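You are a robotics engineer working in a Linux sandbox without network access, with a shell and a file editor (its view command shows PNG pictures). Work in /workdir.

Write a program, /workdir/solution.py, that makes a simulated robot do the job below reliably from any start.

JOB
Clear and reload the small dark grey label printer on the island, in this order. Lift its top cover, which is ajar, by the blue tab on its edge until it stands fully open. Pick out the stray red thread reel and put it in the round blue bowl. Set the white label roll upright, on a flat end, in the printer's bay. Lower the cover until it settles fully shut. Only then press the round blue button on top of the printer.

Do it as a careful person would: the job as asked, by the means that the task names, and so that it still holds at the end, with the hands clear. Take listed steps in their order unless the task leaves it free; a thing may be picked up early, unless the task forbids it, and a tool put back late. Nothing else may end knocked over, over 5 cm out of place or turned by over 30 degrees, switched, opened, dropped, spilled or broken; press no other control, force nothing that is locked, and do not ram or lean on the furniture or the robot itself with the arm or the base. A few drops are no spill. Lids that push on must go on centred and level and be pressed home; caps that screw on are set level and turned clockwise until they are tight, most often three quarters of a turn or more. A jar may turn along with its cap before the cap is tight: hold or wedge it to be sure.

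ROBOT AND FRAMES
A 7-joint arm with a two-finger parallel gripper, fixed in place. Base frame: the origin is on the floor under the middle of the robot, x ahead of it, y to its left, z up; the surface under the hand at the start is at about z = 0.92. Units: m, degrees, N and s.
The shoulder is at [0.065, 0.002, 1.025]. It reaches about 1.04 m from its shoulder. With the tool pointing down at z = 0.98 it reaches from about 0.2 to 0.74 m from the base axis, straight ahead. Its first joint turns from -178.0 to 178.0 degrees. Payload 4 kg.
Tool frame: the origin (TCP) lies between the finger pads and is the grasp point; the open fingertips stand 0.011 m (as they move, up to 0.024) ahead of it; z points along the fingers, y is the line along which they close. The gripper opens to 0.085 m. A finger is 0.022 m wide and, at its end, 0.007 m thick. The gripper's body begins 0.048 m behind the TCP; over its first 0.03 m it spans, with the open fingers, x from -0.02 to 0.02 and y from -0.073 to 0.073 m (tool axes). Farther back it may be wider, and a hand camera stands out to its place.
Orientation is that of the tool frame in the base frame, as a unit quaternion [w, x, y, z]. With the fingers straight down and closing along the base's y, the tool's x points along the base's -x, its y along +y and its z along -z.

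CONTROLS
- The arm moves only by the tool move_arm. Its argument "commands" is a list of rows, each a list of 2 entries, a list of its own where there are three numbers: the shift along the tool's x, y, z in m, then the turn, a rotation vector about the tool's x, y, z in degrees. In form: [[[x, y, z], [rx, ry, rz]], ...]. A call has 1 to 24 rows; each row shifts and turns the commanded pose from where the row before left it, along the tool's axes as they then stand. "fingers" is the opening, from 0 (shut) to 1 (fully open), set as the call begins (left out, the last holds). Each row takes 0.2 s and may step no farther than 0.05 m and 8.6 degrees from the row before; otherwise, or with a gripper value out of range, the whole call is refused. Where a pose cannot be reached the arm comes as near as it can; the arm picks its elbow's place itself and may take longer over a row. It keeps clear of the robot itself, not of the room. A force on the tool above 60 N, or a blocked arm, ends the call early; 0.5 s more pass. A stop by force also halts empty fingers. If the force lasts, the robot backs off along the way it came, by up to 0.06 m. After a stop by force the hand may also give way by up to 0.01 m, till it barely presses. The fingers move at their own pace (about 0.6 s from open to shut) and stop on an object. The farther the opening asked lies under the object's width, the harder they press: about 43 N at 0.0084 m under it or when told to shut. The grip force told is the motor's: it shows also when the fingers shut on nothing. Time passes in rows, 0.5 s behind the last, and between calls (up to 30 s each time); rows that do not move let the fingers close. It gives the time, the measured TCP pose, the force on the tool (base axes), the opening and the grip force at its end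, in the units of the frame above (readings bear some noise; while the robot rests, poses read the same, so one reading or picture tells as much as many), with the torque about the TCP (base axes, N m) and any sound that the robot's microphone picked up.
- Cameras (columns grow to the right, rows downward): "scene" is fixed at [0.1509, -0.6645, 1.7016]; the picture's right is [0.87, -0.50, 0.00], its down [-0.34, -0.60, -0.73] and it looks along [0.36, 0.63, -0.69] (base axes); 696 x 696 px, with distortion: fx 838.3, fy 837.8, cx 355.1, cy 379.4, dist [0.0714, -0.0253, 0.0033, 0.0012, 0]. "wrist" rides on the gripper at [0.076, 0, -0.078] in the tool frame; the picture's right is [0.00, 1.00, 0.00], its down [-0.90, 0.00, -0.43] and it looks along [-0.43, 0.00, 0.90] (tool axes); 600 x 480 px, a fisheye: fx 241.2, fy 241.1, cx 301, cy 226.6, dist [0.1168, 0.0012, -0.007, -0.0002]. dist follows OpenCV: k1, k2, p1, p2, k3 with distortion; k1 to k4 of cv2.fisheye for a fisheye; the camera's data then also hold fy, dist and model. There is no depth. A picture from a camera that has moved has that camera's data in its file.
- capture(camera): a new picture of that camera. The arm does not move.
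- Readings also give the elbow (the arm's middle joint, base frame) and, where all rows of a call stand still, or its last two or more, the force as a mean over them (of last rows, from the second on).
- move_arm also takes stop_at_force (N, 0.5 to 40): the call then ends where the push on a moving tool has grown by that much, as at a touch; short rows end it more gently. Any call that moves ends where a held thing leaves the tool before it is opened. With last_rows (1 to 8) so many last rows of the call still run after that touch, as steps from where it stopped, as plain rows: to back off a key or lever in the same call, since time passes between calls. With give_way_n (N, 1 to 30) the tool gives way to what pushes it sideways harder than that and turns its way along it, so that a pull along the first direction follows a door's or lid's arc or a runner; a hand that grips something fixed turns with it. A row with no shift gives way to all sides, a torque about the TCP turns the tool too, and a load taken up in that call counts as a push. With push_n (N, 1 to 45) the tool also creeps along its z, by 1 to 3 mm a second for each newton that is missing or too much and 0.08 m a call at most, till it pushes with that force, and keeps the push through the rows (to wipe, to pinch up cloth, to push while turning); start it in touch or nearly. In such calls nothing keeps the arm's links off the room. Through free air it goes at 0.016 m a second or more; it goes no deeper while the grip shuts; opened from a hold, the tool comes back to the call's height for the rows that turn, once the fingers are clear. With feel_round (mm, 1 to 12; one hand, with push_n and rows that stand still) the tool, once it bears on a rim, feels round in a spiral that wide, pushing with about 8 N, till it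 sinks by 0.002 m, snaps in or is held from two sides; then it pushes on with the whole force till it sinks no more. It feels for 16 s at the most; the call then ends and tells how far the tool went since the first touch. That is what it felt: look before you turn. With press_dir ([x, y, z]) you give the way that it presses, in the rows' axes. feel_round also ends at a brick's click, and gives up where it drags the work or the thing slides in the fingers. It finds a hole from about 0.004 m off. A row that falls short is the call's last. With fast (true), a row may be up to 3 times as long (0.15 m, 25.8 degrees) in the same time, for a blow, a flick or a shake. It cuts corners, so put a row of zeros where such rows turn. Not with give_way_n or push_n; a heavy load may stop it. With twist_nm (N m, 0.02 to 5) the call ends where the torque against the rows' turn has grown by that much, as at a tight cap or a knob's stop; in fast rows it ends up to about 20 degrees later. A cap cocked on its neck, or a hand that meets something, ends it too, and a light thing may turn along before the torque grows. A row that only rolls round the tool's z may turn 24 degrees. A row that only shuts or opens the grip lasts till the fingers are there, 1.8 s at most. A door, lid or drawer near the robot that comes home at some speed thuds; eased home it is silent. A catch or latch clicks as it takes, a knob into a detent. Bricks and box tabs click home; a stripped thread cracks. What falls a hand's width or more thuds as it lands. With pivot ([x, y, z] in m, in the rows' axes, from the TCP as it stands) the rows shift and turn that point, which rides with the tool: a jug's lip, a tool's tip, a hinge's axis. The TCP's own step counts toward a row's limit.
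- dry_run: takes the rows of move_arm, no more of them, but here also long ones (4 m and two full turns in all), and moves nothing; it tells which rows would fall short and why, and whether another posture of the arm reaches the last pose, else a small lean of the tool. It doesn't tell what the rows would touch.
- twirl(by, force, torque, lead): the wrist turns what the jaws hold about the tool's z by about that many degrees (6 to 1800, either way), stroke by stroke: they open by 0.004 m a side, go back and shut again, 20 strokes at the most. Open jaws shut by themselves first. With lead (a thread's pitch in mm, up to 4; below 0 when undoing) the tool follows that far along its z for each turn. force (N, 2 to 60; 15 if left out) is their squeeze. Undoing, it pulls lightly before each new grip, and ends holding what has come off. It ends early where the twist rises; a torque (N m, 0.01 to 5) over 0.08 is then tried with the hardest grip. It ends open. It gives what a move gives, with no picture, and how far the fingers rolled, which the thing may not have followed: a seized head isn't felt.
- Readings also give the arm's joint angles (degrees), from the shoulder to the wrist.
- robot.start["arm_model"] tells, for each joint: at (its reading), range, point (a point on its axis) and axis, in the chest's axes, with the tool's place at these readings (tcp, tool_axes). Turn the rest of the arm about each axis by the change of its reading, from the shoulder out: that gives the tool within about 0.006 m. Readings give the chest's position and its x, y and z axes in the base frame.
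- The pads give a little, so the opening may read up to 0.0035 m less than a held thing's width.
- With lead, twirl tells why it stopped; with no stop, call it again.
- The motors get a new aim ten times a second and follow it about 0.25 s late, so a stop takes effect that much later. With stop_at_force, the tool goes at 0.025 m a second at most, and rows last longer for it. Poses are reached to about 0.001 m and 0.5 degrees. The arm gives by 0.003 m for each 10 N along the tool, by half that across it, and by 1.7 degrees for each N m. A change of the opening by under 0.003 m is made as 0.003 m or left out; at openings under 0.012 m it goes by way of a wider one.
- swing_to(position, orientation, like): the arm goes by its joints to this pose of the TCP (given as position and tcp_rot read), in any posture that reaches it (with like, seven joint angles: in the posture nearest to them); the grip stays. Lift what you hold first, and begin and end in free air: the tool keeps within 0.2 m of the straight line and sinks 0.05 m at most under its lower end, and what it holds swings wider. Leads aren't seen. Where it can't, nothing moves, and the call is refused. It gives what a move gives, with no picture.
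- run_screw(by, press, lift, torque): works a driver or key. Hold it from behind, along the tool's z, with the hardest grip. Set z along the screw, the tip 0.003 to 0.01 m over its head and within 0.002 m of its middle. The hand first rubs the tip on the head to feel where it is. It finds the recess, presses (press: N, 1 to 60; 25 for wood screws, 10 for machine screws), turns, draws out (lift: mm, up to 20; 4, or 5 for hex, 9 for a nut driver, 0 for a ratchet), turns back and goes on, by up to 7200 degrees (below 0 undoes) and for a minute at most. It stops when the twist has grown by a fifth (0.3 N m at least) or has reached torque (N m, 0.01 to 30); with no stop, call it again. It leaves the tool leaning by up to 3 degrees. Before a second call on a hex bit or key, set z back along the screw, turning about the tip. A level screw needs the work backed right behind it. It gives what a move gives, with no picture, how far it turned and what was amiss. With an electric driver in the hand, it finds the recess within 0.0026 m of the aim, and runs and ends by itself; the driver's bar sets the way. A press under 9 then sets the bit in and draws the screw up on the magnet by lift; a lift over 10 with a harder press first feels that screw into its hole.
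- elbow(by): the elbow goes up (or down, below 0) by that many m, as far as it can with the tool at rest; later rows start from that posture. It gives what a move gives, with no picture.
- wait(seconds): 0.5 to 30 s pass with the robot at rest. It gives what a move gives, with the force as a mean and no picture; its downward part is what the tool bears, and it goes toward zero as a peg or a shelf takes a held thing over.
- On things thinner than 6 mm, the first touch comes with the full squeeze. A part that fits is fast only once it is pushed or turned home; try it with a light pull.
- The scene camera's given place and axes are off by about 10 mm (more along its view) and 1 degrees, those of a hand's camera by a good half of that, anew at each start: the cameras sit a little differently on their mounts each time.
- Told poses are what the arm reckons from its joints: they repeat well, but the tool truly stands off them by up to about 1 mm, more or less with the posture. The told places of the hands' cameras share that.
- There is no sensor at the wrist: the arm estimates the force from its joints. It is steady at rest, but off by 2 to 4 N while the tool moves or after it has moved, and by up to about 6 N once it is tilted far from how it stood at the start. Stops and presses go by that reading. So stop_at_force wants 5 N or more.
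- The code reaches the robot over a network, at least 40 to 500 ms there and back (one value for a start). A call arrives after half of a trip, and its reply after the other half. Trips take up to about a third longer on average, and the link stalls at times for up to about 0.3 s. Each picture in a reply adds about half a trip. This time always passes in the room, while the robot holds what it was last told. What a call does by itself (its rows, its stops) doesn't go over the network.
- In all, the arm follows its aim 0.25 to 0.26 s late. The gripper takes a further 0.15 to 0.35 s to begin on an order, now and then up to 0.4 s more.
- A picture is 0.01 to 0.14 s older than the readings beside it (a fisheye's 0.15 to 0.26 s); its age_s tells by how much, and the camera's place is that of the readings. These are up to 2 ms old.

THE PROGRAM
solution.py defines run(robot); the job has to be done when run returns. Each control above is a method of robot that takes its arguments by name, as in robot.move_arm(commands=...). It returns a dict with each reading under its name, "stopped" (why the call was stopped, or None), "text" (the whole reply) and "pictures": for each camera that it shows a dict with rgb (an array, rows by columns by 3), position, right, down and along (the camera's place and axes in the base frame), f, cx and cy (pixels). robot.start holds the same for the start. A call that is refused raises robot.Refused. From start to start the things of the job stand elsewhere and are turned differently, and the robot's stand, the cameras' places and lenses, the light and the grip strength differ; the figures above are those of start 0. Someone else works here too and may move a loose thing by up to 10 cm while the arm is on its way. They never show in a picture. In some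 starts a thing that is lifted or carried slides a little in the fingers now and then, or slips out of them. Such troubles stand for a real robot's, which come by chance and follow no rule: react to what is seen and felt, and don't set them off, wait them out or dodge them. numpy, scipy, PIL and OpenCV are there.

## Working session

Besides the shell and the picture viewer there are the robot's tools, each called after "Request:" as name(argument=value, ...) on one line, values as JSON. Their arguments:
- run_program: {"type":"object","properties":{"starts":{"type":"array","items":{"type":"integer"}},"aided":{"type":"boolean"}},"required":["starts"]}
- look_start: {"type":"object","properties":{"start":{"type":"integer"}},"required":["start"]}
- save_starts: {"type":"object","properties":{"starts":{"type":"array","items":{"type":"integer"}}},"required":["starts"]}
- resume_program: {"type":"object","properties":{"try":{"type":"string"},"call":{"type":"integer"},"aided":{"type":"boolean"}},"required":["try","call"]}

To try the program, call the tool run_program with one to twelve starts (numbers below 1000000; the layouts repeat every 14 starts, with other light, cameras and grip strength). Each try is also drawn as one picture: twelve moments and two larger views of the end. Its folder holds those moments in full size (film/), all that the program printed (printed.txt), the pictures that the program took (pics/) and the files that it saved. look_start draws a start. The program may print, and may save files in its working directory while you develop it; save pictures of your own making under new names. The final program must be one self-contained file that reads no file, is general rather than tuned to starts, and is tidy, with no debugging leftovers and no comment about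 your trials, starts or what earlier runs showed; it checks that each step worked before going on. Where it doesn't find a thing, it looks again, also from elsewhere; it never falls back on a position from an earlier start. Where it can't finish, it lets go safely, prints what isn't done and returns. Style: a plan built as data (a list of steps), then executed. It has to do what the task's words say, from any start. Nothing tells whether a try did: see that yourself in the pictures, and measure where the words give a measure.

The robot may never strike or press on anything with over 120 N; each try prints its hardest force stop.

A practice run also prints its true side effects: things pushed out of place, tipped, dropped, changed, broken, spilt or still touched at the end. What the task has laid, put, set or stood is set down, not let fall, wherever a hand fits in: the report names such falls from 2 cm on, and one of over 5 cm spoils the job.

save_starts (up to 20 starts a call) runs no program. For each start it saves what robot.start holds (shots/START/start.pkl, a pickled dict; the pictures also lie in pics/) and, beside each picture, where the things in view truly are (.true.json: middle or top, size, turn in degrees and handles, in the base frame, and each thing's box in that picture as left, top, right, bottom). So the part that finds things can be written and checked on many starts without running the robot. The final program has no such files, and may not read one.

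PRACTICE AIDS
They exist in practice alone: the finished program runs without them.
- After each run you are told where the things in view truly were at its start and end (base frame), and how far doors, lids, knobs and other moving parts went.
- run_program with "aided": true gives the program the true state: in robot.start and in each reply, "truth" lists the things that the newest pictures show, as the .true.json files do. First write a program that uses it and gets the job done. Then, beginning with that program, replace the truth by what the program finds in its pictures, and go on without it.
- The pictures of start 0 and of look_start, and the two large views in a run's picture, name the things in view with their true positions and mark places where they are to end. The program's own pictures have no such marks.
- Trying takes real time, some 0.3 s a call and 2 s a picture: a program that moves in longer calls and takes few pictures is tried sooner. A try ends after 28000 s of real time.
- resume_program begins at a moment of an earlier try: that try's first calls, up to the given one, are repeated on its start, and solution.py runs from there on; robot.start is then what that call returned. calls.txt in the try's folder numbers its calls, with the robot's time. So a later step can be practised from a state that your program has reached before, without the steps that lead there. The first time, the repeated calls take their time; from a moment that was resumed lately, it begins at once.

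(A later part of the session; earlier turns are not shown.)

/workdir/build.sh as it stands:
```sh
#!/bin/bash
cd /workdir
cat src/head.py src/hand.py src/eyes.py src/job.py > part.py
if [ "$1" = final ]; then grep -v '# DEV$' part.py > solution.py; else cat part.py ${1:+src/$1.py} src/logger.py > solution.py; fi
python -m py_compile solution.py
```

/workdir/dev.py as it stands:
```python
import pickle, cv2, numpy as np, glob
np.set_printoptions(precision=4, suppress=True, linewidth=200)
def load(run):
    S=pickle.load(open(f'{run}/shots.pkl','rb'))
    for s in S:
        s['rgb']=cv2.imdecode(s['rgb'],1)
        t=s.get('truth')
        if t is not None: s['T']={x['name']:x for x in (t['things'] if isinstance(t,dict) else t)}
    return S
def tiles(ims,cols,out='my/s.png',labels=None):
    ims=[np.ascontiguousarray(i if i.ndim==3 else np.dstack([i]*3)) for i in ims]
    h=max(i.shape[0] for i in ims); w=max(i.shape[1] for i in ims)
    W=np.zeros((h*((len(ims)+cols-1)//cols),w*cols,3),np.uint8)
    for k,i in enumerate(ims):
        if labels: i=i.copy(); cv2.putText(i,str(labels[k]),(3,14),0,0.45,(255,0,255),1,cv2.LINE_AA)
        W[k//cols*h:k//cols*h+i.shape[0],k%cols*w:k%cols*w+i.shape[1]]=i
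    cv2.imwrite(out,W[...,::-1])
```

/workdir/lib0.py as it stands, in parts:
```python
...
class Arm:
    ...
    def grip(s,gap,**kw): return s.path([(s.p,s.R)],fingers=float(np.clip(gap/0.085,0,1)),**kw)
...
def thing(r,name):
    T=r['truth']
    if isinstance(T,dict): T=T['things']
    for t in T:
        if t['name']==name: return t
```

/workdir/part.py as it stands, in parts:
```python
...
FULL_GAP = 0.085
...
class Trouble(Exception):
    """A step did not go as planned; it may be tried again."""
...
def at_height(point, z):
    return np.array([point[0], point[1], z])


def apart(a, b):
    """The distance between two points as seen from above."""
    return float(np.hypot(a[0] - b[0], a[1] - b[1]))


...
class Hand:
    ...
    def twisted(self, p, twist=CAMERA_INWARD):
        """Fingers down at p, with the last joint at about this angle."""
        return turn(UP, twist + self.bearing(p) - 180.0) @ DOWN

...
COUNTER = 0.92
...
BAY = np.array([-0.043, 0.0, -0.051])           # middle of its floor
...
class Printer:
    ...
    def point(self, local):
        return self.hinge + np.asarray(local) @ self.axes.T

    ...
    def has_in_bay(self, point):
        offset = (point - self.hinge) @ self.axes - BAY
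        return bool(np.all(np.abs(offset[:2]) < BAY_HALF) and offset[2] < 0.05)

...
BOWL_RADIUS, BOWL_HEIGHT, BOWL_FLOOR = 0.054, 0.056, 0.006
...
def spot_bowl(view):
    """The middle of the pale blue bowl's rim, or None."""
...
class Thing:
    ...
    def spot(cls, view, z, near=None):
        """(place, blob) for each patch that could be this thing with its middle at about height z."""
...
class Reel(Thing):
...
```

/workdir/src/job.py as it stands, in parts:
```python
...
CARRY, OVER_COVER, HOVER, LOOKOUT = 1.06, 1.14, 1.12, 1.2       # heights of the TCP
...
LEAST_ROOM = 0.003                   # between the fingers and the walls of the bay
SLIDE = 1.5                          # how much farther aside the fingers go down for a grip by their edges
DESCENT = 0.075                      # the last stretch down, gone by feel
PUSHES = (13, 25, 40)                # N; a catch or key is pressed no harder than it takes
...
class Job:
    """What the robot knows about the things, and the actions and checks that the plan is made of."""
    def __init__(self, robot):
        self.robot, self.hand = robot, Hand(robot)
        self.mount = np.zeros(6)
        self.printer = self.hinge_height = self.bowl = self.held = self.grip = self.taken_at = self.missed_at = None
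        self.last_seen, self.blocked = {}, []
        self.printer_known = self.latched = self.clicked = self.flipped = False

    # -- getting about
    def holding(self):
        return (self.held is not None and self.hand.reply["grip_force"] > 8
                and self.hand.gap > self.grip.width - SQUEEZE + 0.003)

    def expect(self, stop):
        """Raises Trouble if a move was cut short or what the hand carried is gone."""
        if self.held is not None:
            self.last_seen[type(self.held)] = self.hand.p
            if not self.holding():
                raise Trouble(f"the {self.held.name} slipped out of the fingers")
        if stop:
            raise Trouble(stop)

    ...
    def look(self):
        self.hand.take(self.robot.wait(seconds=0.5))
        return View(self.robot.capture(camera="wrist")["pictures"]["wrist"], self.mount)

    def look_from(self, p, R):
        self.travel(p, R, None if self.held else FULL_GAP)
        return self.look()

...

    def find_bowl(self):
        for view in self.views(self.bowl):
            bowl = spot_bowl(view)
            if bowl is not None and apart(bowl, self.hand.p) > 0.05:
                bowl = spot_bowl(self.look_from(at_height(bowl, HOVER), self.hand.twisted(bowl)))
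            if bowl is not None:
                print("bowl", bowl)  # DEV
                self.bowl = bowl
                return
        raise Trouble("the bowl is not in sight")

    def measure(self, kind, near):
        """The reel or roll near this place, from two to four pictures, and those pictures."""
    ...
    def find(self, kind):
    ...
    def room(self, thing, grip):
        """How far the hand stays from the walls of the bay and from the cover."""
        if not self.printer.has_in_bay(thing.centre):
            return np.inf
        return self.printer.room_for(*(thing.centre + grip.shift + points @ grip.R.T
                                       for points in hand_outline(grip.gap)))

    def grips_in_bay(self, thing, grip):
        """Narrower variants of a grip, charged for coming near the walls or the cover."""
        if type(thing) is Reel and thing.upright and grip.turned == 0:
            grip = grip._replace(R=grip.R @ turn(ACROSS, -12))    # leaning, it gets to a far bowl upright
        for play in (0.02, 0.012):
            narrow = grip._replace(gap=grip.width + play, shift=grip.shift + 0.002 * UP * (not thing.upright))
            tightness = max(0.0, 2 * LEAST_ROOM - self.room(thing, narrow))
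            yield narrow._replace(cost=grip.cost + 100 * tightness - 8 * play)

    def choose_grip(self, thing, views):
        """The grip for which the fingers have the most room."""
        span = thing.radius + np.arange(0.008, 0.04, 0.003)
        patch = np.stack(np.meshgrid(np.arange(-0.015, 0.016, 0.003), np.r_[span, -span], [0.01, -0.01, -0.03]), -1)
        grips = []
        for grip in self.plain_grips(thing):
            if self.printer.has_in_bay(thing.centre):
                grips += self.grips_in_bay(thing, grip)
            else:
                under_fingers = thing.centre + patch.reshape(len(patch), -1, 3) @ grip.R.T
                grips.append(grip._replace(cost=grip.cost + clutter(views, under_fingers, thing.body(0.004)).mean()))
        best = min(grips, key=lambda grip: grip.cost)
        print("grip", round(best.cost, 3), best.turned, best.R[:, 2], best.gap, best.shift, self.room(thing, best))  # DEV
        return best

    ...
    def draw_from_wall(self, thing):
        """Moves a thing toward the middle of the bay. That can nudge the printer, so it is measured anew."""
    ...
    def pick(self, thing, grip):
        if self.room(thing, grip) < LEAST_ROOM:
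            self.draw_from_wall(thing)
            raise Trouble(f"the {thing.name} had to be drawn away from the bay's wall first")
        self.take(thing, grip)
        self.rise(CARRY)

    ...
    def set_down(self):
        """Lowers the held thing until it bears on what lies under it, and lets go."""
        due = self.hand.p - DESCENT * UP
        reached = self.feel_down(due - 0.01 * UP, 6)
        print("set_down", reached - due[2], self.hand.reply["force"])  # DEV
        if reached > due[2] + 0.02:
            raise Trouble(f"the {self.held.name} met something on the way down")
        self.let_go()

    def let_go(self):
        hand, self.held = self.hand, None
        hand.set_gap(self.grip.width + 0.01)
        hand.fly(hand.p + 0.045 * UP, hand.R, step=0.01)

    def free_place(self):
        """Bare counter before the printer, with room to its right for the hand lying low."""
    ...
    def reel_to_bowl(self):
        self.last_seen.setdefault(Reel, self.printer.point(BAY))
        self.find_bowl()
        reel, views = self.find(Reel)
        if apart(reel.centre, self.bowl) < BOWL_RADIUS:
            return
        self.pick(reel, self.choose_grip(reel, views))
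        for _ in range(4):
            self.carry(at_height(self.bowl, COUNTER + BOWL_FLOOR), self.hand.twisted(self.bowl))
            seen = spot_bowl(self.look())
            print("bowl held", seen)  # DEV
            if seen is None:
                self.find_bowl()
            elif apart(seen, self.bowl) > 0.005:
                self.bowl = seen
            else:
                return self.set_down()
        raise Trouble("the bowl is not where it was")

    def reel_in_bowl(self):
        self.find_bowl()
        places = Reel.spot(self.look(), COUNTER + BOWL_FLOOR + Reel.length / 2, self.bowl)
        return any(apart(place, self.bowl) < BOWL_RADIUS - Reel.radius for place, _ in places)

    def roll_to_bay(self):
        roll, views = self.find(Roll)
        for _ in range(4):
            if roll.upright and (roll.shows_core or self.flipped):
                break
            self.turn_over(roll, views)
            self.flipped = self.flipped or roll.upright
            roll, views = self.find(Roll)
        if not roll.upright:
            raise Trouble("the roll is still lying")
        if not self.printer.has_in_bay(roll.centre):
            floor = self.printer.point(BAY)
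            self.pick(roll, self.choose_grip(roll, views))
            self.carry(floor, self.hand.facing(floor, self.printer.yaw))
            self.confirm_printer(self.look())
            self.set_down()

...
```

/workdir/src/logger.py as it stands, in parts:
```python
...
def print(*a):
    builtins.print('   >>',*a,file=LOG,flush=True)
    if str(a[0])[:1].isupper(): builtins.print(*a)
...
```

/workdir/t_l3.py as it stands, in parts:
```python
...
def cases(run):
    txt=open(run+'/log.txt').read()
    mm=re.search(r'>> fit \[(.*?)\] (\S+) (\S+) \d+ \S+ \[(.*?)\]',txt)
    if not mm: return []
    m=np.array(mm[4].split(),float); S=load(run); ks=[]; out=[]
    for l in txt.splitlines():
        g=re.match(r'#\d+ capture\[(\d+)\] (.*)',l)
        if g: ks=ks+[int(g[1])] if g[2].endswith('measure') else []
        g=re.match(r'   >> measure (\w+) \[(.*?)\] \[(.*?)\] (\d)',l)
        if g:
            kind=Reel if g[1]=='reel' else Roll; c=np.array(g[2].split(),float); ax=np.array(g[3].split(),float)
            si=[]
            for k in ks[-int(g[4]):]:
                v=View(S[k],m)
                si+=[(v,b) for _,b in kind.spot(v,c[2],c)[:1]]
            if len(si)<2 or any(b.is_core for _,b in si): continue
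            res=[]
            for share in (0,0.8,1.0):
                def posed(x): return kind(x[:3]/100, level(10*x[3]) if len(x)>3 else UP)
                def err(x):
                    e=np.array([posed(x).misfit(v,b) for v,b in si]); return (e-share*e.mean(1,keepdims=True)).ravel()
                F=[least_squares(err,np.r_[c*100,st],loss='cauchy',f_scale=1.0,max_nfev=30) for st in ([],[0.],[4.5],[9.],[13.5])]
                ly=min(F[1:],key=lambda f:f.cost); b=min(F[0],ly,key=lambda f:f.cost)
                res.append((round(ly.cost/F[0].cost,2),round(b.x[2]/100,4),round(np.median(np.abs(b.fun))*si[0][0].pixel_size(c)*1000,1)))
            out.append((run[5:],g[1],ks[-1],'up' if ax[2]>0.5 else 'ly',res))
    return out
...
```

Request:
run_program(starts=[110,111,112,113,114,115,116,117])

```text
start 110: the program ran to its end; ended at 313 s after 166 calls; force stops 0; side effects: none; picture: runs/019_start110/film.png
truly, at the start (base frame, m): printer lid middle [0.562, 0.09, 1.001], turned to 25.0 degrees (shut 0.0, open 110.0); red thread reel middle [0.557, 0.09, 0.952], turned 0.0 degrees; dessert coupe middle [0.55, -0.37, 0.948], turned 0.0 degrees; label roll middle [0.373, -0.115, 0.94], turned -119.0 degrees; print button middle [0.494, 0.06, 0.984], slid to -0.0 (shut 0.0, open 0.003); label printer middle [0.49, 0.09, 0.95], turned -90.0 degrees; ejector knob middle [0.55, -0.056, 0.978], turned to 0.0 degrees (shut 0.0, open 360.0); battery charger middle [0.55, 0.32, 0.94], turned -90.0 degrees; label printer cord middle [0.661, 0.185, 0.928]; label printer plug middle [0.728, 0.22, 0.99], turned -90.0 degrees; ice maker module middle [0.55, -0.17, 0.945], turned 90.0 degrees; spare battery middle [0.465, 0.45, 0.941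], turned 0.0 degrees; right module screw middle [0.58, -0.222, 0.977], turned to -0.0 degrees (shut 0.0, open 1080.0); new water filter middle [0.77, 0.09, 1.005], turned 0.0 degrees; top island storage drawer middle [0.391, 0.138, 0.735], slid to 0.0 (shut 0.0, open 0.455)
truly, at the end (base frame, m): printer lid middle [0.559, 0.09, 0.983], turned to -0.0 degrees (shut 0.0, open 110.0); red thread reel middle [0.551, -0.369, 0.946], turned -51.0 degrees; dessert coupe middle [0.55, -0.37, 0.948], turned 0.0 degrees; print button middle [0.494, 0.06, 0.984], slid to -0.0 (shut 0.0, open 0.003); label printer middle [0.49, 0.09, 0.95], turned -90.0 degrees; ejector knob middle [0.55, -0.056, 0.978], turned to 0.0 degrees (shut 0.0, open 360.0); label printer cord middle [0.661, 0.185, 0.928]; label printer plug middle [0.728, 0.22, 0.99], turned -90.0 degrees; new water filter middle [0.77, 0.09, 1.005], turned 0.0 degrees; new water filter middle [0.77, 0.02, 1.005], turned 0.0 degrees; battery charger middle [0.55, 0.32, 0.94], turned -90.0 degrees; new water filter middle [0.77, -0.05, 1.005], turned 0.0 degrees; battery charger plug middle [0.728, 0.325, 0.99], turned -90.0 degrees; steel polish cap middle [0.77, -0.15, 1.142], turned -90.0 degrees; ice maker module middle [0.55, -0.17, 0.945], turned 90.0 degrees; battery charger cord middle [0.677, 0.329, 0.93]
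truly, parts that move: printer lid turns from 0 (shut) to 110 (open) degrees: 25 at the start, -0 to 110 on the way, -0 at the end; print button slides from 0 (shut) to 3 (open) mm: -0 at the start, -0 to 2.7 on the way, -0 at the end; ejector knob turns from 0 (shut) to 360 (open) degrees: 0 at the start, 0 to 0 on the way, 0 at the end; right module screw turns from 0 (shut) to 1080 (open) degrees: -0 at the start, -0 to -0 on the way, -0 at the end; top island storage drawer slides from 0 (shut) to 455 (open) mm: 0 at the start, 0 to 0 on the way, 0 at the end; module cover turns from 0 (shut) to 120 (open) degrees: -0 at the start, -0 to -0 on the way, -0 at the end; left module screw turns from 0 (shut) to 1080 (open) degrees: -0 at the start, -0 to -0 on the way, -0 at the end
Dropped reel [0.5524, 0.09, 1.0605]
Trying to put the reel in the bowl: the reel slipped out of the fingers.
Dropped roll [0.4314, 0.0908, 1.0595]
Trying to stand the roll in the bay: the roll slipped out of the fingers.

start 111: the program ran to its end; ended at 302 s after 187 calls; force stops 0; side effects: none; picture: runs/019_start111/film.png
truly, at the start (base frame, m): printer lid middle [0.612, 0.04, 1.001], turned to 25.0 degrees (shut 0.0, open 110.0); red thread reel middle [0.607, 0.04, 0.952], turned 0.0 degrees; dessert coupe middle [0.6, -0.42, 0.948], turned 0.0 degrees; label roll middle [0.311, -0.219, 0.94], turned -138.0 degrees; print button middle [0.544, 0.01, 0.984], slid to -0.0 (shut 0.0, open 0.003); label printer middle [0.54, 0.04, 0.95], turned -90.0 degrees; ejector knob middle [0.6, -0.106, 0.978], turned to 0.0 degrees (shut 0.0, open 360.0); battery charger middle [0.6, 0.27, 0.94], turned -90.0 degrees; label printer cord middle [0.711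, 0.135, 0.928]; spare battery middle [0.515, 0.4, 0.941], turned 0.0 degrees
truly, at the end (base frame, m): printer lid middle [0.608, 0.04, 0.983], turned to -0.0 degrees (shut 0.0, open 110.0); red thread reel middle [0.603, -0.422, 0.946], turned -39.0 degrees; dessert coupe middle [0.6, -0.42, 0.948], turned 0.0 degrees; print button middle [0.544, 0.01, 0.984], slid to -0.0 (shut 0.0, open 0.003); label printer middle [0.54, 0.04, 0.95], turned -90.0 degrees; ejector knob middle [0.6, -0.106, 0.978], turned to 0.0 degrees (shut 0.0, open 360.0); label printer cord middle [0.711, 0.135, 0.928]; label printer plug middle [0.778, 0.17, 0.99], turned -90.0 degrees; new water filter middle [0.82, 0.04, 1.005], turned 0.0 degrees; new water filter middle [0.82, -0.03, 1.005], turned 0.0 degrees; battery charger middle [0.6, 0.27, 0.94], turned -90.0 degrees; new water filter middle [0.82, -0.1, 1.005], turned 0.0 degrees; battery charger plug middle [0.778, 0.275, 0.99], turned -90.0 degrees; steel polish cap middle [0.82, -0.2, 1.142], turned -90.0 degrees; ice maker module middle [0.6, -0.22, 0.945], turned 90.0 degrees; battery charger cord middle [0.727, 0.279, 0.93]
truly, parts that move: printer lid turns from 0 (shut) to 110 (open) degrees: 25 at the start, -0 to 110 on the way, -0 at the end; print button slides from 0 (shut) to 3 (open) mm: -0 at the start, -0 to 1.9 on the way, -0 at the end; ejector knob turns from 0 (shut) to 360 (open) degrees: 0 at the start, 0 to 0 on the way, 0 at the end; right module screw turns from 0 (shut) to 1080 (open) degrees: -0 at the start, -0 to -0 on the way, -0 at the end; module cover turns from 0 (shut) to 120 (open) degrees: -0 at the start, -0 to -0 on the way, -0 at the end; left module screw turns from 0 (shut) to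 1080 (open) degrees: -0 at the start, -0 to -0 on the way, -0 at the end
Trying to put the reel in the bowl: the reel slipped out of the fingers.
Dropped reel [0.4897, 0.0486, 1.0601]
Trying to put the reel in the bowl: the reel slipped out of the fingers.
Dropped roll [0.4382, -0.0249, 1.0597]
Trying to stand the roll in the bay: the roll slipped out of the fingers.

start 112: the program ran to its end; ended at 289 s after 168 calls; force stops 0; side effects: none; picture: runs/019_start112/film.png
truly, at the start (base frame, m): printer lid middle [0.562, 0.09, 1.001], turned to 25.0 degrees (shut 0.0, open 110.0); red thread reel middle [0.557, 0.09, 0.952], turned 0.0 degrees; dessert coupe middle [0.55, -0.37, 0.948], turned 0.0 degrees; label roll middle [0.212, -0.228, 0.94], turned -171.0 degrees; printer roll bay top [0.557, 0.09, 0.932], turned -90.0 degrees; print button middle [0.494, 0.06, 0.984], slid to -0.0 (shut 0.0, open 0.003); ejector knob middle [0.55, -0.056, 0.978], turned to 0.0 degrees (shut 0.0, open 360.0); label printer middle [0.49, 0.09, 0.95], turned -90.0 degrees; ice maker module middle [0.55, -0.17, 0.945], turned 90.0 degrees; right module screw middle [0.58, -0.222, 0.977], turned to -0.0 degrees (shut 0.0, open 1080.0); module cover middle [0.554, -0.255, 0.972], turned to -0.0 degrees (shut 0.0, open 120.0); label printer cord middle [0.661, 0.185, 0.928]; battery charger middle [0.55, 0.32, 0.94], turned -90.0 degrees; steel polish cap middle [0.77, -0.15, 1.142], turned -90.0 degrees; left module screw middle [0.58, -0.288, 0.977], turned to -0.0 degrees (shut 0.0, open 1080.0); new water filter middle [0.77, 0.02, 1.005], turned 0.0 degrees
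truly, at the end (base frame, m): printer lid middle [0.558, 0.09, 0.983], turned to -0.0 degrees (shut 0.0, open 110.0); red thread reel middle [0.549, -0.371, 0.94], turned 38.0 degrees; dessert coupe middle [0.55, -0.37, 0.948], turned 0.0 degrees; print button middle [0.494, 0.06, 0.984], slid to -0.0 (shut 0.0, open 0.003); label printer middle [0.49, 0.09, 0.95], turned -90.0 degrees; ejector knob middle [0.55, -0.056, 0.978], turned to 0.0 degrees (shut 0.0, open 360.0); label printer cord middle [0.661, 0.185, 0.928]; label printer plug middle [0.728, 0.22, 0.99], turned -90.0 degrees; new water filter middle [0.77, 0.09, 1.005], turned 0.0 degrees; new water filter middle [0.77, 0.02, 1.005], turned 0.0 degrees; battery charger middle [0.55, 0.32, 0.94], turned -90.0 degrees; new water filter middle [0.77, -0.05, 1.005], turned 0.0 degrees; battery charger plug middle [0.728, 0.325, 0.99], turned -90.0 degrees; ice maker module middle [0.55, -0.17, 0.945], turned 90.0 degrees; steel polish cap middle [0.77, -0.15, 1.142], turned -90.0 degrees; right module screw middle [0.58, -0.222, 0.977], turned to -0.0 degrees (shut 0.0, open 1080.0)
truly, parts that move: printer lid turns from 0 (shut) to 110 (open) degrees: 25 at the start, -0 to 110 on the way, -0 at the end; print button slides from 0 (shut) to 3 (open) mm: -0 at the start, -0 to 2 on the way, -0 at the end; ejector knob turns from 0 (shut) to 360 (open) degrees: 0 at the start, 0 to 0 on the way, 0 at the end; right module screw turns from 0 (shut) to 1080 (open) degrees: -0 at the start, -0 to -0 on the way, -0 at the end; module cover turns from 0 (shut) to 120 (open) degrees: -0 at the start, -0 to -0 on the way, -0 at the end; left module screw turns from 0 (shut) to 1080 (open) degrees: -0 at the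 start, -0 to -0 on the way, -0 at the end
Dropped reel [0.43, 0.0896, 1.0602]
Trying to put the reel in the bowl: the reel slipped out of the fingers.
Dropped roll [0.4288, 0.0898, 1.0602]
Trying to stand the roll in the bay: the roll slipped out of the fingers.

start 113: the program ran to its end; ended at 274 s after 166 calls; force stops 0; side effects: none; picture: runs/019_start113/film.png
truly, at the start (base frame, m): printer lid middle [0.612, 0.09, 1.001], turned to 25.0 degrees (shut 0.0, open 110.0); red thread reel middle [0.607, 0.09, 0.952], turned 0.0 degrees; dessert coupe middle [0.6, -0.37, 0.948], turned 0.0 degrees; label roll middle [0.503, -0.337, 0.94], turned -170.0 degrees; printer roll bay top [0.607, 0.09, 0.932], turned -90.0 degrees; print button middle [0.544, 0.06, 0.984], slid to -0.0 (shut 0.0, open 0.003); ejector knob middle [0.6, -0.056, 0.978], turned to 0.0 degrees (shut 0.0, open 360.0); module cover middle [0.604, -0.255, 0.972], turned to -0.0 degrees (shut 0.0, open 120.0); ice maker module middle [0.6, -0.17, 0.945], turned 90.0 degrees; right module screw middle [0.63, -0.222, 0.977], turned to -0.0 degrees (shut 0.0, open 1080.0); left module screw middle [0.63, -0.288, 0.977], turned to -0.0 degrees (shut 0.0, open 1080.0); label printer middle [0.54, 0.09, 0.95], turned -90.0 degrees; spare flare nut middle [0.329, -0.485, 0.932], turned -14.0 degrees; spare flare nut middle [0.361, -0.485, 0.932], turned 1.0 degrees; spare flare nut middle [0.392, -0.485, 0.932], turned -10.0 degrees; spare flare nut middle [0.331, -0.515, 0.932], turned 12.0 degrees
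truly, at the end (base frame, m): printer lid middle [0.608, 0.09, 0.983], turned to -0.0 degrees (shut 0.0, open 110.0); red thread reel middle [0.601, -0.37, 0.946], turned -33.0 degrees; dessert coupe middle [0.6, -0.37, 0.948], turned 0.0 degrees; label roll middle [0.606, 0.09, 0.952], turned -7.0 degrees; print button middle [0.544, 0.06, 0.984], slid to -0.0 (shut 0.0, open 0.003); label printer middle [0.54, 0.09, 0.95], turned -90.0 degrees; ejector knob middle [0.6, -0.056, 0.978], turned to 0.0 degrees (shut 0.0, open 360.0); label printer cord middle [0.711, 0.185, 0.928]; label printer plug middle [0.778, 0.22, 0.99], turned -90.0 degrees; new water filter middle [0.82, 0.09, 1.005], turned 0.0 degrees; new water filter middle [0.82, 0.02, 1.005], turned 0.0 degrees; battery charger middle [0.6, 0.32, 0.94], turned -90.0 degrees; new water filter middle [0.82, -0.05, 1.005], turned 0.0 degrees; battery charger plug middle [0.778, 0.325, 0.99], turned -90.0 degrees; steel polish cap middle [0.82, -0.15, 1.142], turned -90.0 degrees; ice maker module middle [0.6, -0.17, 0.945], turned 90.0 degrees
truly, parts that move: printer lid turns from 0 (shut) to 110 (open) degrees: 25 at the start, -0 to 110 on the way, -0 at the end; print button slides from 0 (shut) to 3 (open) mm: -0 at the start, -0 to 2.3 on the way, -0 at the end; ejector knob turns from 0 (shut) to 360 (open) degrees: 0 at the start, 0 to 0 on the way, 0 at the end; module cover turns from 0 (shut) to 120 (open) degrees: -0 at the start, -0 to -0 on the way, -0 at the end; right module screw turns from 0 (shut) to 1080 (open) degrees: -0 at the start, -0 to -0 on the way, -0 at the end; left module screw turns from 0 (shut) to 1080 (open) degrees: -0 at the start, -0 to -0 on the way, -0 at the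 end
Dropped reel [0.4756, -0.345, 1.0613]
Trying to put the reel in the bowl: the reel slipped out of the fingers.
Dropped roll [0.4774, -0.2392, 1.0602]
Trying to stand the roll in the bay: the roll slipped out of the fingers.

start 114: the program ran to its end; ended at 265 s after 152 calls; force stops 0; side effects: none; picture: runs/019_start114/film.png
truly, at the start (base frame, m): printer lid middle [0.612, 0.09, 1.001], turned to 25.0 degrees (shut 0.0, open 110.0); red thread reel middle [0.607, 0.09, 0.952], turned 0.0 degrees; dessert coupe middle [0.6, -0.37, 0.948], turned 0.0 degrees; label roll middle [0.47, -0.11, 0.94], turned 115.0 degrees; print button middle [0.544, 0.06, 0.984], slid to -0.0 (shut 0.0, open 0.003); ejector knob middle [0.6, -0.056, 0.978], turned to 0.0 degrees (shut 0.0, open 360.0); label printer middle [0.54, 0.09, 0.95], turned -90.0 degrees; ice maker module middle [0.6, -0.17, 0.945], turned 90.0 degrees; right module screw middle [0.63, -0.222, 0.977], turned to -0.0 degrees (shut 0.0, open 1080.0); module cover middle [0.604, -0.255, 0.972], turned to -0.0 degrees (shut 0.0, open 120.0); left module screw middle [0.63, -0.288, 0.977], turned to -0.0 degrees (shut 0.0, open 1080.0)
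truly, at the end (base frame, m): printer lid middle [0.608, 0.09, 0.983], turned to -0.0 degrees (shut 0.0, open 110.0); red thread reel middle [0.601, -0.37, 0.946], turned 43.0 degrees; dessert coupe middle [0.6, -0.37, 0.948], turned 0.0 degrees; print button middle [0.544, 0.06, 0.984], slid to -0.0 (shut 0.0, open 0.003); label printer middle [0.54, 0.09, 0.95], turned -90.0 degrees; ejector knob middle [0.6, -0.056, 0.978], turned to 0.0 degrees (shut 0.0, open 360.0); label printer cord middle [0.711, 0.185, 0.928]; label printer plug middle [0.778, 0.22, 0.99], turned -90.0 degrees; new water filter middle [0.82, 0.09, 1.005], turned 0.0 degrees; new water filter middle [0.82, 0.02, 1.005], turned 0.0 degrees; battery charger middle [0.6, 0.32, 0.94], turned -90.0 degrees; new water filter middle [0.82, -0.05, 1.005], turned 0.0 degrees; battery charger plug middle [0.778, 0.325, 0.99], turned -90.0 degrees; steel polish cap middle [0.82, -0.15, 1.142], turned -90.0 degrees; ice maker module middle [0.6, -0.17, 0.945], turned 90.0 degrees; battery charger cord middle [0.727, 0.329, 0.93]
truly, parts that move: printer lid turns from 0 (shut) to 110 (open) degrees: 25 at the start, -0 to 110 on the way, -0 at the end; print button slides from 0 (shut) to 3 (open) mm: -0 at the start, -0 to 1.9 on the way, -0 at the end; ejector knob turns from 0 (shut) to 360 (open) degrees: 0 at the start, 0 to 0 on the way, 0 at the end; right module screw turns from 0 (shut) to 1080 (open) degrees: -0 at the start, -0 to -0 on the way, -0 at the end; module cover turns from 0 (shut) to 120 (open) degrees: -0 at the start, -0 to -0 on the way, -0 at the end; left module screw turns from 0 (shut) to 1080 (open) degrees: -0 at the start, -0 to -0 on the way, -0 at the end
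Dropped reel [0.4766, -0.1669, 1.0585]
Trying to put the reel in the bowl: the reel slipped out of the fingers.

start 115: the program ran to its end; ended at 946 s after 707 calls; force stops 0; side effects: label roll tipped; picture: runs/019_start115/film.png
truly, at the start (base frame, m): printer lid middle [0.612, 0.09, 1.001], turned to 25.0 degrees (shut 0.0, open 110.0); red thread reel middle [0.607, 0.09, 0.952], turned 0.0 degrees; dessert coupe middle [0.551, -0.389, 0.948], turned -172.0 degrees; label roll middle [0.379, -0.082, 0.94], turned -168.0 degrees; print button middle [0.544, 0.06, 0.984], slid to -0.0 (shut 0.0, open 0.003); label printer middle [0.54, 0.09, 0.95], turned -90.0 degrees; battery charger middle [0.6, 0.32, 0.94], turned -90.0 degrees; spare battery middle [0.515, 0.45, 0.941], turned 0.0 degrees; ejector knob middle [0.6, -0.056, 0.978], turned to 0.0 degrees (shut 0.0, open 360.0); label printer cord middle [0.711, 0.185, 0.928]; label printer plug middle [0.778, 0.22, 0.99], turned -90.0 degrees; battery charger cord middle [0.727, 0.329, 0.93]; battery charger plug middle [0.778, 0.325, 0.99], turned -90.0 degrees
truly, at the end (base frame, m): printer lid middle [0.664, 0.09, 1.022], turned to 109.7 degrees (shut 0.0, open 110.0); red thread reel middle [0.552, -0.389, 0.946], turned 22.0 degrees; dessert coupe middle [0.551, -0.389, 0.948], turned -171.0 degrees; label roll middle [0.606, 0.09, 0.953], turned -88.0 degrees; printer roll bay top [0.606, 0.09, 0.932], turned -90.0 degrees; print button middle [0.543, 0.06, 0.984], slid to -0.0 (shut 0.0, open 0.003); label printer middle [0.539, 0.09, 0.95], turned -90.0 degrees; ejector knob middle [0.6, -0.056, 0.978], turned to 0.0 degrees (shut 0.0, open 360.0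); new water filter middle [0.82, 0.09, 1.005], turned 0.0 degrees; label printer plug middle [0.778, 0.22, 0.99], turned -90.0 degrees; label printer cord middle [0.71, 0.185, 0.928]; new water filter middle [0.82, 0.02, 1.005], turned 0.0 degrees; new water filter middle [0.82, -0.05, 1.005], turned 0.0 degrees; battery charger middle [0.6, 0.32, 0.94], turned -90.0 degrees; steel polish cap middle [0.82, -0.15, 1.142], turned -90.0 degrees; battery charger plug middle [0.778, 0.325, 0.99], turned -90.0 degrees
truly, parts that move: printer lid turns from 0 (shut) to 110 (open) degrees: 25 at the start, 25 to 110 on the way, 109.7 at the end; print button slides from 0 (shut) to 3 (open) mm: -0 at the start, -0 to -0 on the way, -0 at the end; ejector knob turns from 0 (shut) to 360 (open) degrees: 0 at the start, 0 to 0 on the way, 0 at the end; right module screw turns from 0 (shut) to 1080 (open) degrees: -0 at the start, -0 to -0 on the way, -0 at the end; module cover turns from 0 (shut) to 120 (open) degrees: -0 at the start, -0 to -0 on the way, -0 at the end; left module screw turns from 0 (shut) to 1080 (open) degrees: -0 at the start, -0 to -0 on the way, -0 at the end; top island storage drawer slides from 0 (shut) to 455 (open) mm: 0 at the start, 0 to 0 on the way, 0 at the end
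Trying to put the reel in the bowl: the reel doesn't show where it was.
Trying to put the reel in the bowl: the reel had to be drawn away from the bay's wall first.
Dropped reel [0.4798, -0.0691, 1.0592]
Trying to put the reel in the bowl: the reel slipped out of the fingers.
Dropped roll [0.6065, 0.0902, 1.0603]
Trying to stand the roll in the bay: the roll slipped out of the fingers.
Trying to stand the roll in the bay: the roll had to be drawn away from the bay's wall first.
Trying to stand the roll in the bay: the roll had to be drawn away from the bay's wall first.
Trying to stand the roll in the bay: the roll had to be drawn away from the bay's wall first.
Trying to stand the roll in the bay: the roll had to be drawn away from the bay's wall first.
Trying to stand the roll in the bay: the roll had to be drawn away from the bay's wall first.
Trying to stand the roll in the bay: the roll had to be drawn away from the bay's wall first.
Trying to stand the roll in the bay: the roll had to be drawn away from the bay's wall first.
Trying to stand the roll in the bay: the roll had to be drawn away from the bay's wall first.
Trying to stand the roll in the bay: the roll had to be drawn away from the bay's wall first.
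Trying to stand the roll in the bay: the roll had to be drawn away from the bay's wall first.
Trying to stand the roll in the bay: the roll had to be drawn away from the bay's wall first.
Not done: stand the roll in the bay; lower the cover until it is shut; press the button.

start 116: the program ran to its end; ended at 239 s after 150 calls; force stops 0; side effects: red thread reel was dropped, not set down; red thread reel was let fall 9 cm into its place; picture: runs/019_start116/film.png
truly, at the start (base frame, m): printer lid middle [0.612, 0.04, 1.001], turned to 25.0 degrees (shut 0.0, open 110.0); red thread reel middle [0.607, 0.04, 0.952], turned 0.0 degrees; dessert coupe middle [0.449, -0.296, 0.948], turned 90.0 degrees; label roll middle [0.376, -0.438, 0.94], turned 86.0 degrees; print button middle [0.544, 0.01, 0.984], slid to -0.0 (shut 0.0, open 0.003); spare battery middle [0.515, 0.4, 0.941], turned 0.0 degrees; battery charger middle [0.6, 0.27, 0.94], turned -90.0 degrees; label printer middle [0.54, 0.04, 0.95], turned -90.0 degrees; label printer cord middle [0.711, 0.135, 0.928]; battery charger cord middle [0.727, 0.279, 0.93]; battery charger plug middle [0.778, 0.275, 0.99], turned -90.0 degrees; label printer plug middle [0.778, 0.17, 0.99], turned -90.0 degrees; ejector knob middle [0.6, -0.106, 0.978], turned to 0.0 degrees (shut 0.0, open 360.0)
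truly, at the end (base frame, m): printer lid middle [0.608, 0.04, 0.983], turned to -0.0 degrees (shut 0.0, open 110.0); red thread reel middle [0.436, -0.307, 0.95], turned -47.0 degrees; dessert coupe middle [0.449, -0.296, 0.948], turned 90.0 degrees; print button middle [0.544, 0.01, 0.984], slid to -0.0 (shut 0.0, open 0.003); label printer middle [0.54, 0.04, 0.95], turned -90.0 degrees; ejector knob middle [0.6, -0.106, 0.978], turned to 0.0 degrees (shut 0.0, open 360.0); label printer cord middle [0.711, 0.135, 0.928]; label printer plug middle [0.778, 0.17, 0.99], turned -90.0 degrees; new water filter middle [0.82, 0.04, 1.005], turned 0.0 degrees; new water filter middle [0.82, -0.03, 1.005], turned 0.0 degrees; battery charger middle [0.6, 0.27, 0.94], turned -90.0 degrees; new water filter middle [0.82, -0.1, 1.005], turned 0.0 degrees; battery charger plug middle [0.778, 0.275, 0.99], turned -90.0 degrees; ice maker module middle [0.6, -0.22, 0.945], turned 90.0 degrees; steel polish cap middle [0.82, -0.2, 1.142], turned -90.0 degrees; battery charger cord middle [0.727, 0.279, 0.93]
truly, parts that move: printer lid turns from 0 (shut) to 110 (open) degrees: 25 at the start, -0 to 110 on the way, -0 at the end; print button slides from 0 (shut) to 3 (open) mm: -0 at the start, -0 to 1.8 on the way, -0 at the end; ejector knob turns from 0 (shut) to 360 (open) degrees: 0 at the start, 0 to 0 on the way, 0 at the end; right module screw turns from 0 (shut) to 1080 (open) degrees: -0 at the start, -0 to -0 on the way, -0 at the end; module cover turns from 0 (shut) to 120 (open) degrees: -0 at the start, -0 to -0 on the way, -0 at the end; left module screw turns from 0 (shut) to 1080 (open) degrees: -0 at the start, -0 to -0 on the way, -0 at the end;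 top island storage drawer slides from 0 (shut) to 455 (open) mm: 0 at the start, 0 to 0 on the way, 0 at the end
Dropped reel [0.4436, -0.2914, 1.0606]
Trying to put the reel in the bowl: the reel slipped out of the fingers.
Dropped roll [0.3583, -0.2583, 1.0594]
Trying to stand the roll in the bay: the roll slipped out of the fingers.

start 117: the program ran to its end; ended at 254 s after 172 calls; force stops 0; side effects: none; picture: runs/019_start117/film.png
truly, at the start (base frame, m): printer lid middle [0.612, 0.14, 1.001], turned to 25.0 degrees (shut 0.0, open 110.0); red thread reel middle [0.607, 0.14, 0.952], turned 0.0 degrees; dessert coupe middle [0.6, -0.32, 0.948], turned 0.0 degrees; label roll middle [0.481, -0.348, 0.94], turned 176.0 degrees; printer roll bay top [0.607, 0.14, 0.932], turned -90.0 degrees; print button middle [0.544, 0.11, 0.984], slid to -0.0 (shut 0.0, open 0.003); label printer middle [0.54, 0.14, 0.95], turned -90.0 degrees; ejector knob middle [0.6, -0.006, 0.978], turned to 0.0 degrees (shut 0.0, open 360.0); battery charger middle [0.6, 0.37, 0.94], turned -90.0 degrees; label printer cord middle [0.711, 0.235, 0.928]; label printer plug middle [0.778, 0.27, 0.99], turned -90.0 degrees; spare battery middle [0.515, 0.5, 0.941], turned 0.0 degrees; new water filter middle [0.82, 0.14, 1.005], turned 0.0 degrees; ice maker module middle [0.6, -0.12, 0.945], turned 90.0 degrees; battery charger plug middle [0.778, 0.375, 0.99], turned -90.0 degrees; battery charger cord middle [0.727, 0.379, 0.93]
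truly, at the end (base frame, m): printer lid middle [0.608, 0.14, 0.983], turned to -0.0 degrees (shut 0.0, open 110.0); red thread reel middle [0.599, -0.32, 0.946], turned -61.0 degrees; dessert coupe middle [0.6, -0.32, 0.948], turned 0.0 degrees; print button middle [0.544, 0.11, 0.984], slid to -0.0 (shut 0.0, open 0.003); label printer middle [0.54, 0.14, 0.95], turned -90.0 degrees; ejector knob middle [0.6, -0.006, 0.978], turned to 0.0 degrees (shut 0.0, open 360.0); label printer cord middle [0.711, 0.235, 0.928]; label printer plug middle [0.778, 0.27, 0.99], turned -90.0 degrees; new water filter middle [0.82, 0.14, 1.005], turned 0.0 degrees; new water filter middle [0.82, 0.07, 1.005], turned 0.0 degrees; battery charger middle [0.6, 0.37, 0.94], turned -90.0 degrees; new water filter middle [0.82, 0.0, 1.005], turned 0.0 degrees; battery charger plug middle [0.778, 0.375, 0.99], turned -90.0 degrees; steel polish cap middle [0.82, -0.1, 1.142], turned -90.0 degrees; ice maker module middle [0.6, -0.12, 0.945], turned 90.0 degrees; battery charger cord middle [0.727, 0.379, 0.93]
truly, parts that move: printer lid turns from 0 (shut) to 110 (open) degrees: 25 at the start, -0 to 109.9 on the way, -0 at the end; print button slides from 0 (shut) to 3 (open) mm: -0 at the start, -0 to 2.1 on the way, -0 at the end; ejector knob turns from 0 (shut) to 360 (open) degrees: 0 at the start, 0 to 0 on the way, 0 at the end; right module screw turns from 0 (shut) to 1080 (open) degrees: -0 at the start, -0 to -0 on the way, -0 at the end; module cover turns from 0 (shut) to 120 (open) degrees: -0 at the start, -0 to -0 on the way, -0 at the end; left module screw turns from 0 (shut) to 1080 (open) degrees: -0 at the start, -0 to -0 on the way, -0 at the end; top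 island storage drawer slides from 0 (shut) to 455 (open) mm: 0 at the start, 0 to 0 on the way, 0 at the end
Dropped reel [0.4759, -0.2796, 1.0592]
Trying to put the reel in the bowl: the reel slipped out of the fingers.
Dropped roll [0.478, -0.095, 1.0596]
Trying to stand the roll in the bay: the roll slipped out of the fingers.
```

```bash
cd /workdir && for f in runs/0*/log.txt; do grep -H "left the tool" $f | sed -E 's/ F \[.*(stopped in row [0-9]+).*/ \1/; s/runs\///; s/\/log.txt//' ; done | cut -c1-150; ls runs | wc -l; grep -h "slipped" runs/0*/printed.txt | wc -l; grep ">>" runs/019_start115/log.txt | grep -v "costs\|refit" | cut -c1-150 | sed -n 24,44p
```

```text
008_start66:#88 roll_to_bay>pick>rise>fly 6 t 123.3 [0.2546, -0.273, 1.0806] stopped in row 6
008_start66:#106 roll_to_bay>carry>travel>fly 16 t 149.5 [0.3426, -0.1645, 1.0798] stopped in row 5
010_start61:#150 lay_then>roll_to_bay>carry>travel>fly 13 t 269.8 [0.4573, 0.1314, 1.06] stopped in row 6
010_start62:#134 lay_then>roll_to_bay>stand_up>carry>travel>fly 20 t 240.3 [0.2994, -0.059, 1.0596] stopped in row 20
010_start62:#154 lay_then>roll_to_bay>stand_up>pick>rise>fly 6 t 277.2 [0.3062, -0.0452, 1.0308] stopped in row 5
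010_start62:#174 lay_then>roll_to_bay>stand_up>pick>rise>fly 6 t 317.0 [0.2858, -0.0446, 1.0597] stopped in row 6
010_start62:#216 lay_then>roll_to_bay>pick>rise>fly 5 t 404.5 [0.3074, 0.1817, 1.0607] stopped in row 5
011_start62:#68 corner_then>reel_to_bowl>carry>travel>fly 24 t 120.7 [0.4308, -0.1795, 1.0603] stopped in row 18
012_start62:#146 lay_then>roll_to_bay>turn_over>fly 11 t 267.1 [0.299, -0.0722, 1.0319] stopped in row 11
012_start66:#160 lay_then>roll_to_bay>turn_over>carry>travel>fly 10 t 266.9 [0.3506, 0.0873, 1.0603] stopped in row 10
016_start64:#185 corner_then>draw_from_wall 10 t 282.5 [0.6001, 0.0315, 0.9937] stopped in row 4
017_start64:#431 corner_then>reel_to_bowl>carry>travel>fly 23 t 642.4 [0.4646, -0.0604, 1.06] stopped in row 6
018_start100:#83 roll_to_bay>carry>travel>fly 11 t 157.5 [0.4785, 0.0898, 1.0592] stopped in row 11
018_start100:#99 roll_to_bay>pick>rise>fly 5 t 184.5 [0.477, 0.0655, 1.0475] stopped in row 5
018_start104:#85 roll_to_bay>pick>rise>fly 5 t 138.0 [0.2852, -0.1142, 1.0318] stopped in row 4
018_start105:#83 roll_to_bay>carry>travel>fly 7 t 131.3 [0.4872, 0.0907, 1.0595] stopped in row 4
018_start106:#50 reel_to_bowl>carry>travel>fly 23 t 96.9 [0.4791, -0.0637, 1.0591] stopped in row 6
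019_start117:#56 reel_to_bowl>carry>travel>fly>move_arm 16 t 80.8 [0.4769, -0.1797, 1.0596] stopped in row 16
58
33
   >> pick [0.4847 0.0145 0.94  ]
   >> bowl held [ 0.5512 -0.3876  0.976 ]
   >> set_down 0.0024999999999999467 [0.2, -1.0, 3.0]
   >> bowl [ 0.5513 -0.3881  0.976 ]
   >> measure roll [ 0.3798 -0.0817  0.9379] [0. 0. 1.] 2 0.0006527480600322849
   >> grip 0.0 15 [ 0.  0. -1.] 0.068 [0. 0. 0.] inf
   >> pick [ 0.3798 -0.0815  0.94  ]
   >> Dropped roll [0.6065, 0.0902, 1.0603]
   >> Trying to stand the roll in the bay: the roll slipped out of the fingers.
   >> measure roll [0.6005 0.0917 0.9586] [0.9999 0.0117 0.    ] 2 0.0007065070530554554
   >> core end [False]
   >> grip 0.468 180 [ 0.  0. -1.] 0.055999999999999994 [ 0.     0.    -0.006] 0.0018666779394566485
   >> edge grip 180 [ 0.  0. -1.] [ 0.     0.    -0.006] 0.00436657559948489
   >> pick [0.6038 0.0909 0.9537]
   >> Trying to stand the roll in the bay: the roll had to be drawn away from the bay's wall first.
   >> fit [0.6499 0.0907 0.9827] 0.1690909986981238 109.48215845762145 8 0 [ 0.0083 -0.0012  0.0025  0.0007  0.0184 -0.0006]
   >> measure roll [0.6068 0.094  0.9585] [0.9992 0.0393 0.    ] 2 0.0007842202303222175
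   >> core end [False]
   >> grip 0.72 180 [ 0.  0. -1.] 0.055999999999999994 [ 0.     0.    -0.006] -0.0006608916086403502
   >> edge grip 180 [ 0.  0. -1.] [-0.008  -0.0003 -0.006 ] 0.0021281938110220555
   >> pick [0.6107 0.0934 0.9537]
```

```bash
cd /workdir && grep -n "capture\[\|Dropped\|measure reel" runs/019_start116/log.txt | sed -n 10,22p | cut -c1-120; cat > t_show.py <<'E'
import sys
from dev import *
S=load('runs/'+sys.argv[1]); ks=[int(k) for k in sys.argv[2:]]
tiles([S[k]['rgb'][40:400,120:480] for k in ks],4,labels=ks)
E
python t_show.py 019_start116 13 14 15 16
```

```text
35:#38 capture[9] reel_to_bowl>find>measure
37:#41 capture[10] reel_to_bowl>find>measure
39:   >> measure reel [0.6056 0.0401 0.9569] [0. 0. 1.] 2 0.0003220671815789963
43:#45 capture[11] reel_to_bowl>pick>take
51:   >> Dropped reel [0.4436, -0.2914, 1.0606]
57:#57 capture[12] reel_to_bowl>find_bowl>views
60:#60 capture[13] reel_to_bowl>find>measure
62:#63 capture[14] reel_to_bowl>find>measure
64:   >> measure reel [ 0.4331 -0.3085  0.9442] [0.5998 0.8002 0.    ] 2 0.0009500740428160943
66:#66 capture[15] reel_in_bowl>find_bowl>views
68:#68 capture[16] reel_in_bowl
70:#71 capture[17] roll_to_bay>find>leads>views
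72:#74 capture[18] roll_to_bay>find>measure
```

View /workdir/my/s.png

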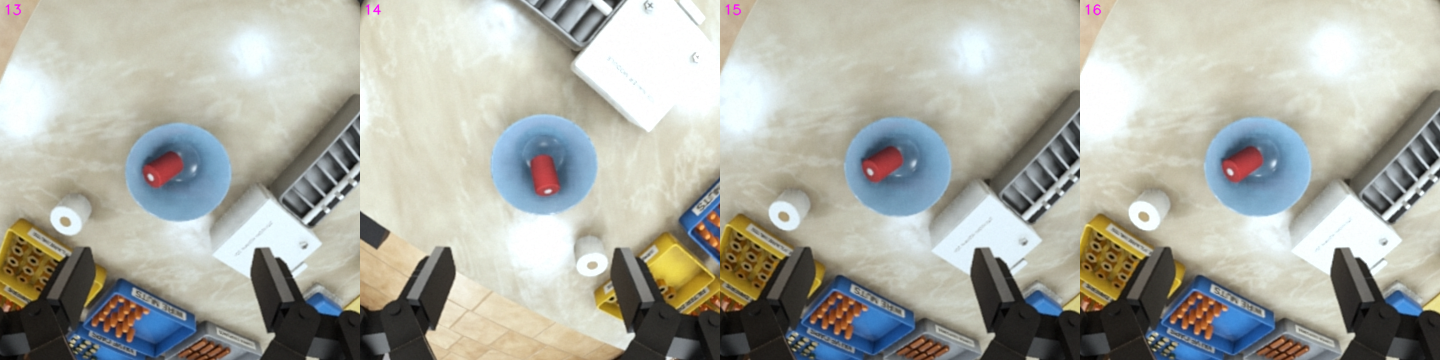

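```bash
cd /workdir && python - <<'E'
s=open('src/job.py').read()
def rep(a,b):
    global s
    assert s.count(a)==1,(s.count(a),a)
    s=s.replace(a,b)
rep('''        self.printer = self.hinge_height = self.bowl = self.held = self.grip = self.taken_at = self.missed_at = None
        self.last_seen, self.blocked = {}, []
        self.printer_known = self.latched = self.clicked = self.flipped = False
''','''        self.printer = self.hinge_height = self.bowl = None
        self.held = self.grip = self.taken_at = self.missed_at = None
        self.last_seen, self.blocked = {}, []
        self.fallen, self.draws = {Reel: 0, Roll: 0}, {Reel: 0, Roll: 0}
        self.printer_known = self.latched = self.clicked = self.flipped = False
''')
rep('''            if not self.holding():
                raise Trouble(f"the {self.held.name} slipped out of the fingers")
''','''            if not self.holding():
                self.fallen[type(self.held)] = RETAKES
                raise Trouble(f"the {self.held.name} slipped out of the fingers")
''')
rep('''DESCENT = 0.075 ''','''RETAKES = 4                          # tries at setting down properly what has fallen into its place
DESCENT = 0.075 ''')
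rep('''    def find_bowl(self):
        for view in self.views(self.bowl):
            bowl = spot_bowl(view)
            if bowl is not None and apart(bowl, self.hand.p) > 0.05:
                bowl = spot_bowl(self.look_from(at_height(bowl, HOVER), self.hand.twisted(bowl)))
            if bowl is not None:
                print("bowl", bowl)  # DEV
                self.bowl = bowl
                return
''','''    def find_bowl(self):
        """Measures the bowl from right above it, and returns that view."""
        for view in self.views(self.bowl):
            bowl = spot_bowl(view)
            if bowl is not None and apart(bowl, self.hand.p) > 0.05:
                view = self.look_from(at_height(bowl, HOVER), self.hand.twisted(bowl))
                bowl = spot_bowl(view)
            if bowl is not None:
                print("bowl", bowl)  # DEV
                self.bowl = bowl
                return view
''')
rep('''        for play in (0.02, 0.012):
''','''        for play in (0.02, 0.012, 0.008):
''')
rep('''    def choose_grip(self, thing, views):''','''    def grip_in_bowl(self, thing, grip):
        """A narrow, shallow variant of a grip, as near to the bowl's middle as the pads allow."""
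        along, across = (self.bowl - thing.centre) @ grip.R[:, :2]
        return grip._replace(cost=grip.cost + 20 * abs(across), gap=grip.width + 0.012,
                             shift=np.clip(along, -0.007, 0.007) * grip.R[:, 0] + grip.shift / 2)

    def choose_grip(self, thing, views):''')
rep('''                grips += self.grips_in_bay(thing, grip)
            else:''','''                grips += self.grips_in_bay(thing, grip)
            elif apart(thing.centre, self.bowl) < BOWL_RADIUS:
                grips.append(self.grip_in_bowl(thing, grip))
            else:''')
rep('''        if self.room(thing, grip) < LEAST_ROOM:
            self.draw_from_wall(thing)
''','''        """Lifts a thing. If drawing it from the walls doesn't make room for the fingers, they do with less."""
        if self.room(thing, grip) < LEAST_ROOM - 0.002 * self.draws[type(thing)]:
            self.draw_from_wall(thing)
            self.draws[type(thing)] += 1
''')
rep('''            raise Trouble(f"the {self.held.name} met something on the way down")
        self.let_go()
''','''            raise Trouble(f"the {self.held.name} met something on the way down")
        self.fallen[type(self.held)] = 0
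        self.let_go()

    def needs_retake(self, kind):
        """Whether a thing that is in its place only fell there, and is worth another try at setting it down."""
        self.fallen[kind] -= 1
        return self.fallen[kind] >= 0
''')
rep('''        self.find_bowl()
        reel, views = self.find(Reel)
        if apart(reel.centre, self.bowl) < BOWL_RADIUS:
            return
''','''        if self.reel_in_bowl() and not self.needs_retake(Reel):
            return
        reel, views = self.find(Reel)
''')
rep('''        self.find_bowl()
        places = Reel.spot(self.look(), COUNTER + BOWL_FLOOR + Reel.length / 2, self.bowl)
''','''        view = self.find_bowl()
        places = Reel.spot(view, COUNTER + BOWL_FLOOR + Reel.length / 2, self.bowl)
''')
rep('''        if not self.printer.has_in_bay(roll.centre):
            floor''','''        if not self.printer.has_in_bay(roll.centre) or self.needs_retake(Roll):
            floor''')
open('src/job.py','w').write(s)
E
cat > src/dropend.py <<'E'


# dev harness: open the fingers when nearly over the goal, once for the reel and once for the roll
_init=Job.__init__
class Dropper:
    def __init__(s,robot): s.robot=robot; s.job=None; s.rng=np.random.default_rng(int(np.asarray(robot.start['pictures']['wrist']['rgb'],np.int64).sum())%100000); s.left={'reel':s.rng.uniform(0.005,0.045),'roll':s.rng.uniform(0.003,0.04)}
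    def __getattr__(s,n): return getattr(s.robot,n)
    def move_arm(s,commands,**kw):
        j=s.job; h=j.held
        if h is not None and s.left.get(h.name) is not None and not kw and j.hand.p[2]>1.04:
            goal=j.bowl if h.name=='reel' else j.printer.point(BAY); p,R=j.hand.p,j.hand.R
            for k,(sh,rv) in enumerate(commands):
                q=p+R@np.array(sh)
                if apart(q,goal)<s.left[h.name]:
                    f=np.clip((apart(p,goal)-s.left[h.name])/max(apart(p,goal)-apart(q,goal),1e-6),0,1)
                    s.left[h.name]=None
                    s.robot.move_arm(commands=commands[:k]+[[(np.array(sh)*f).tolist(),(np.array(rv)*f).tolist()]])
                    r=s.robot.move_arm(commands=[[[0,0,0],[0,0,0]]]*3,fingers=(j.grip.width+0.004)/FULL_GAP)
                    print('Dropped',h.name,round(apart(r['position'],goal),3)); return dict(r,stopped='harness')
                p,R=q,R@Rotation.from_rotvec(np.radians(rv)).as_matrix()
        return s.robot.move_arm(commands=commands,**kw)
def init(self,robot):
    d=Dropper(robot); _init(self,d); d.job=self
Job.__init__=init
E
./build.sh dropend
```

```text
(no output)
```

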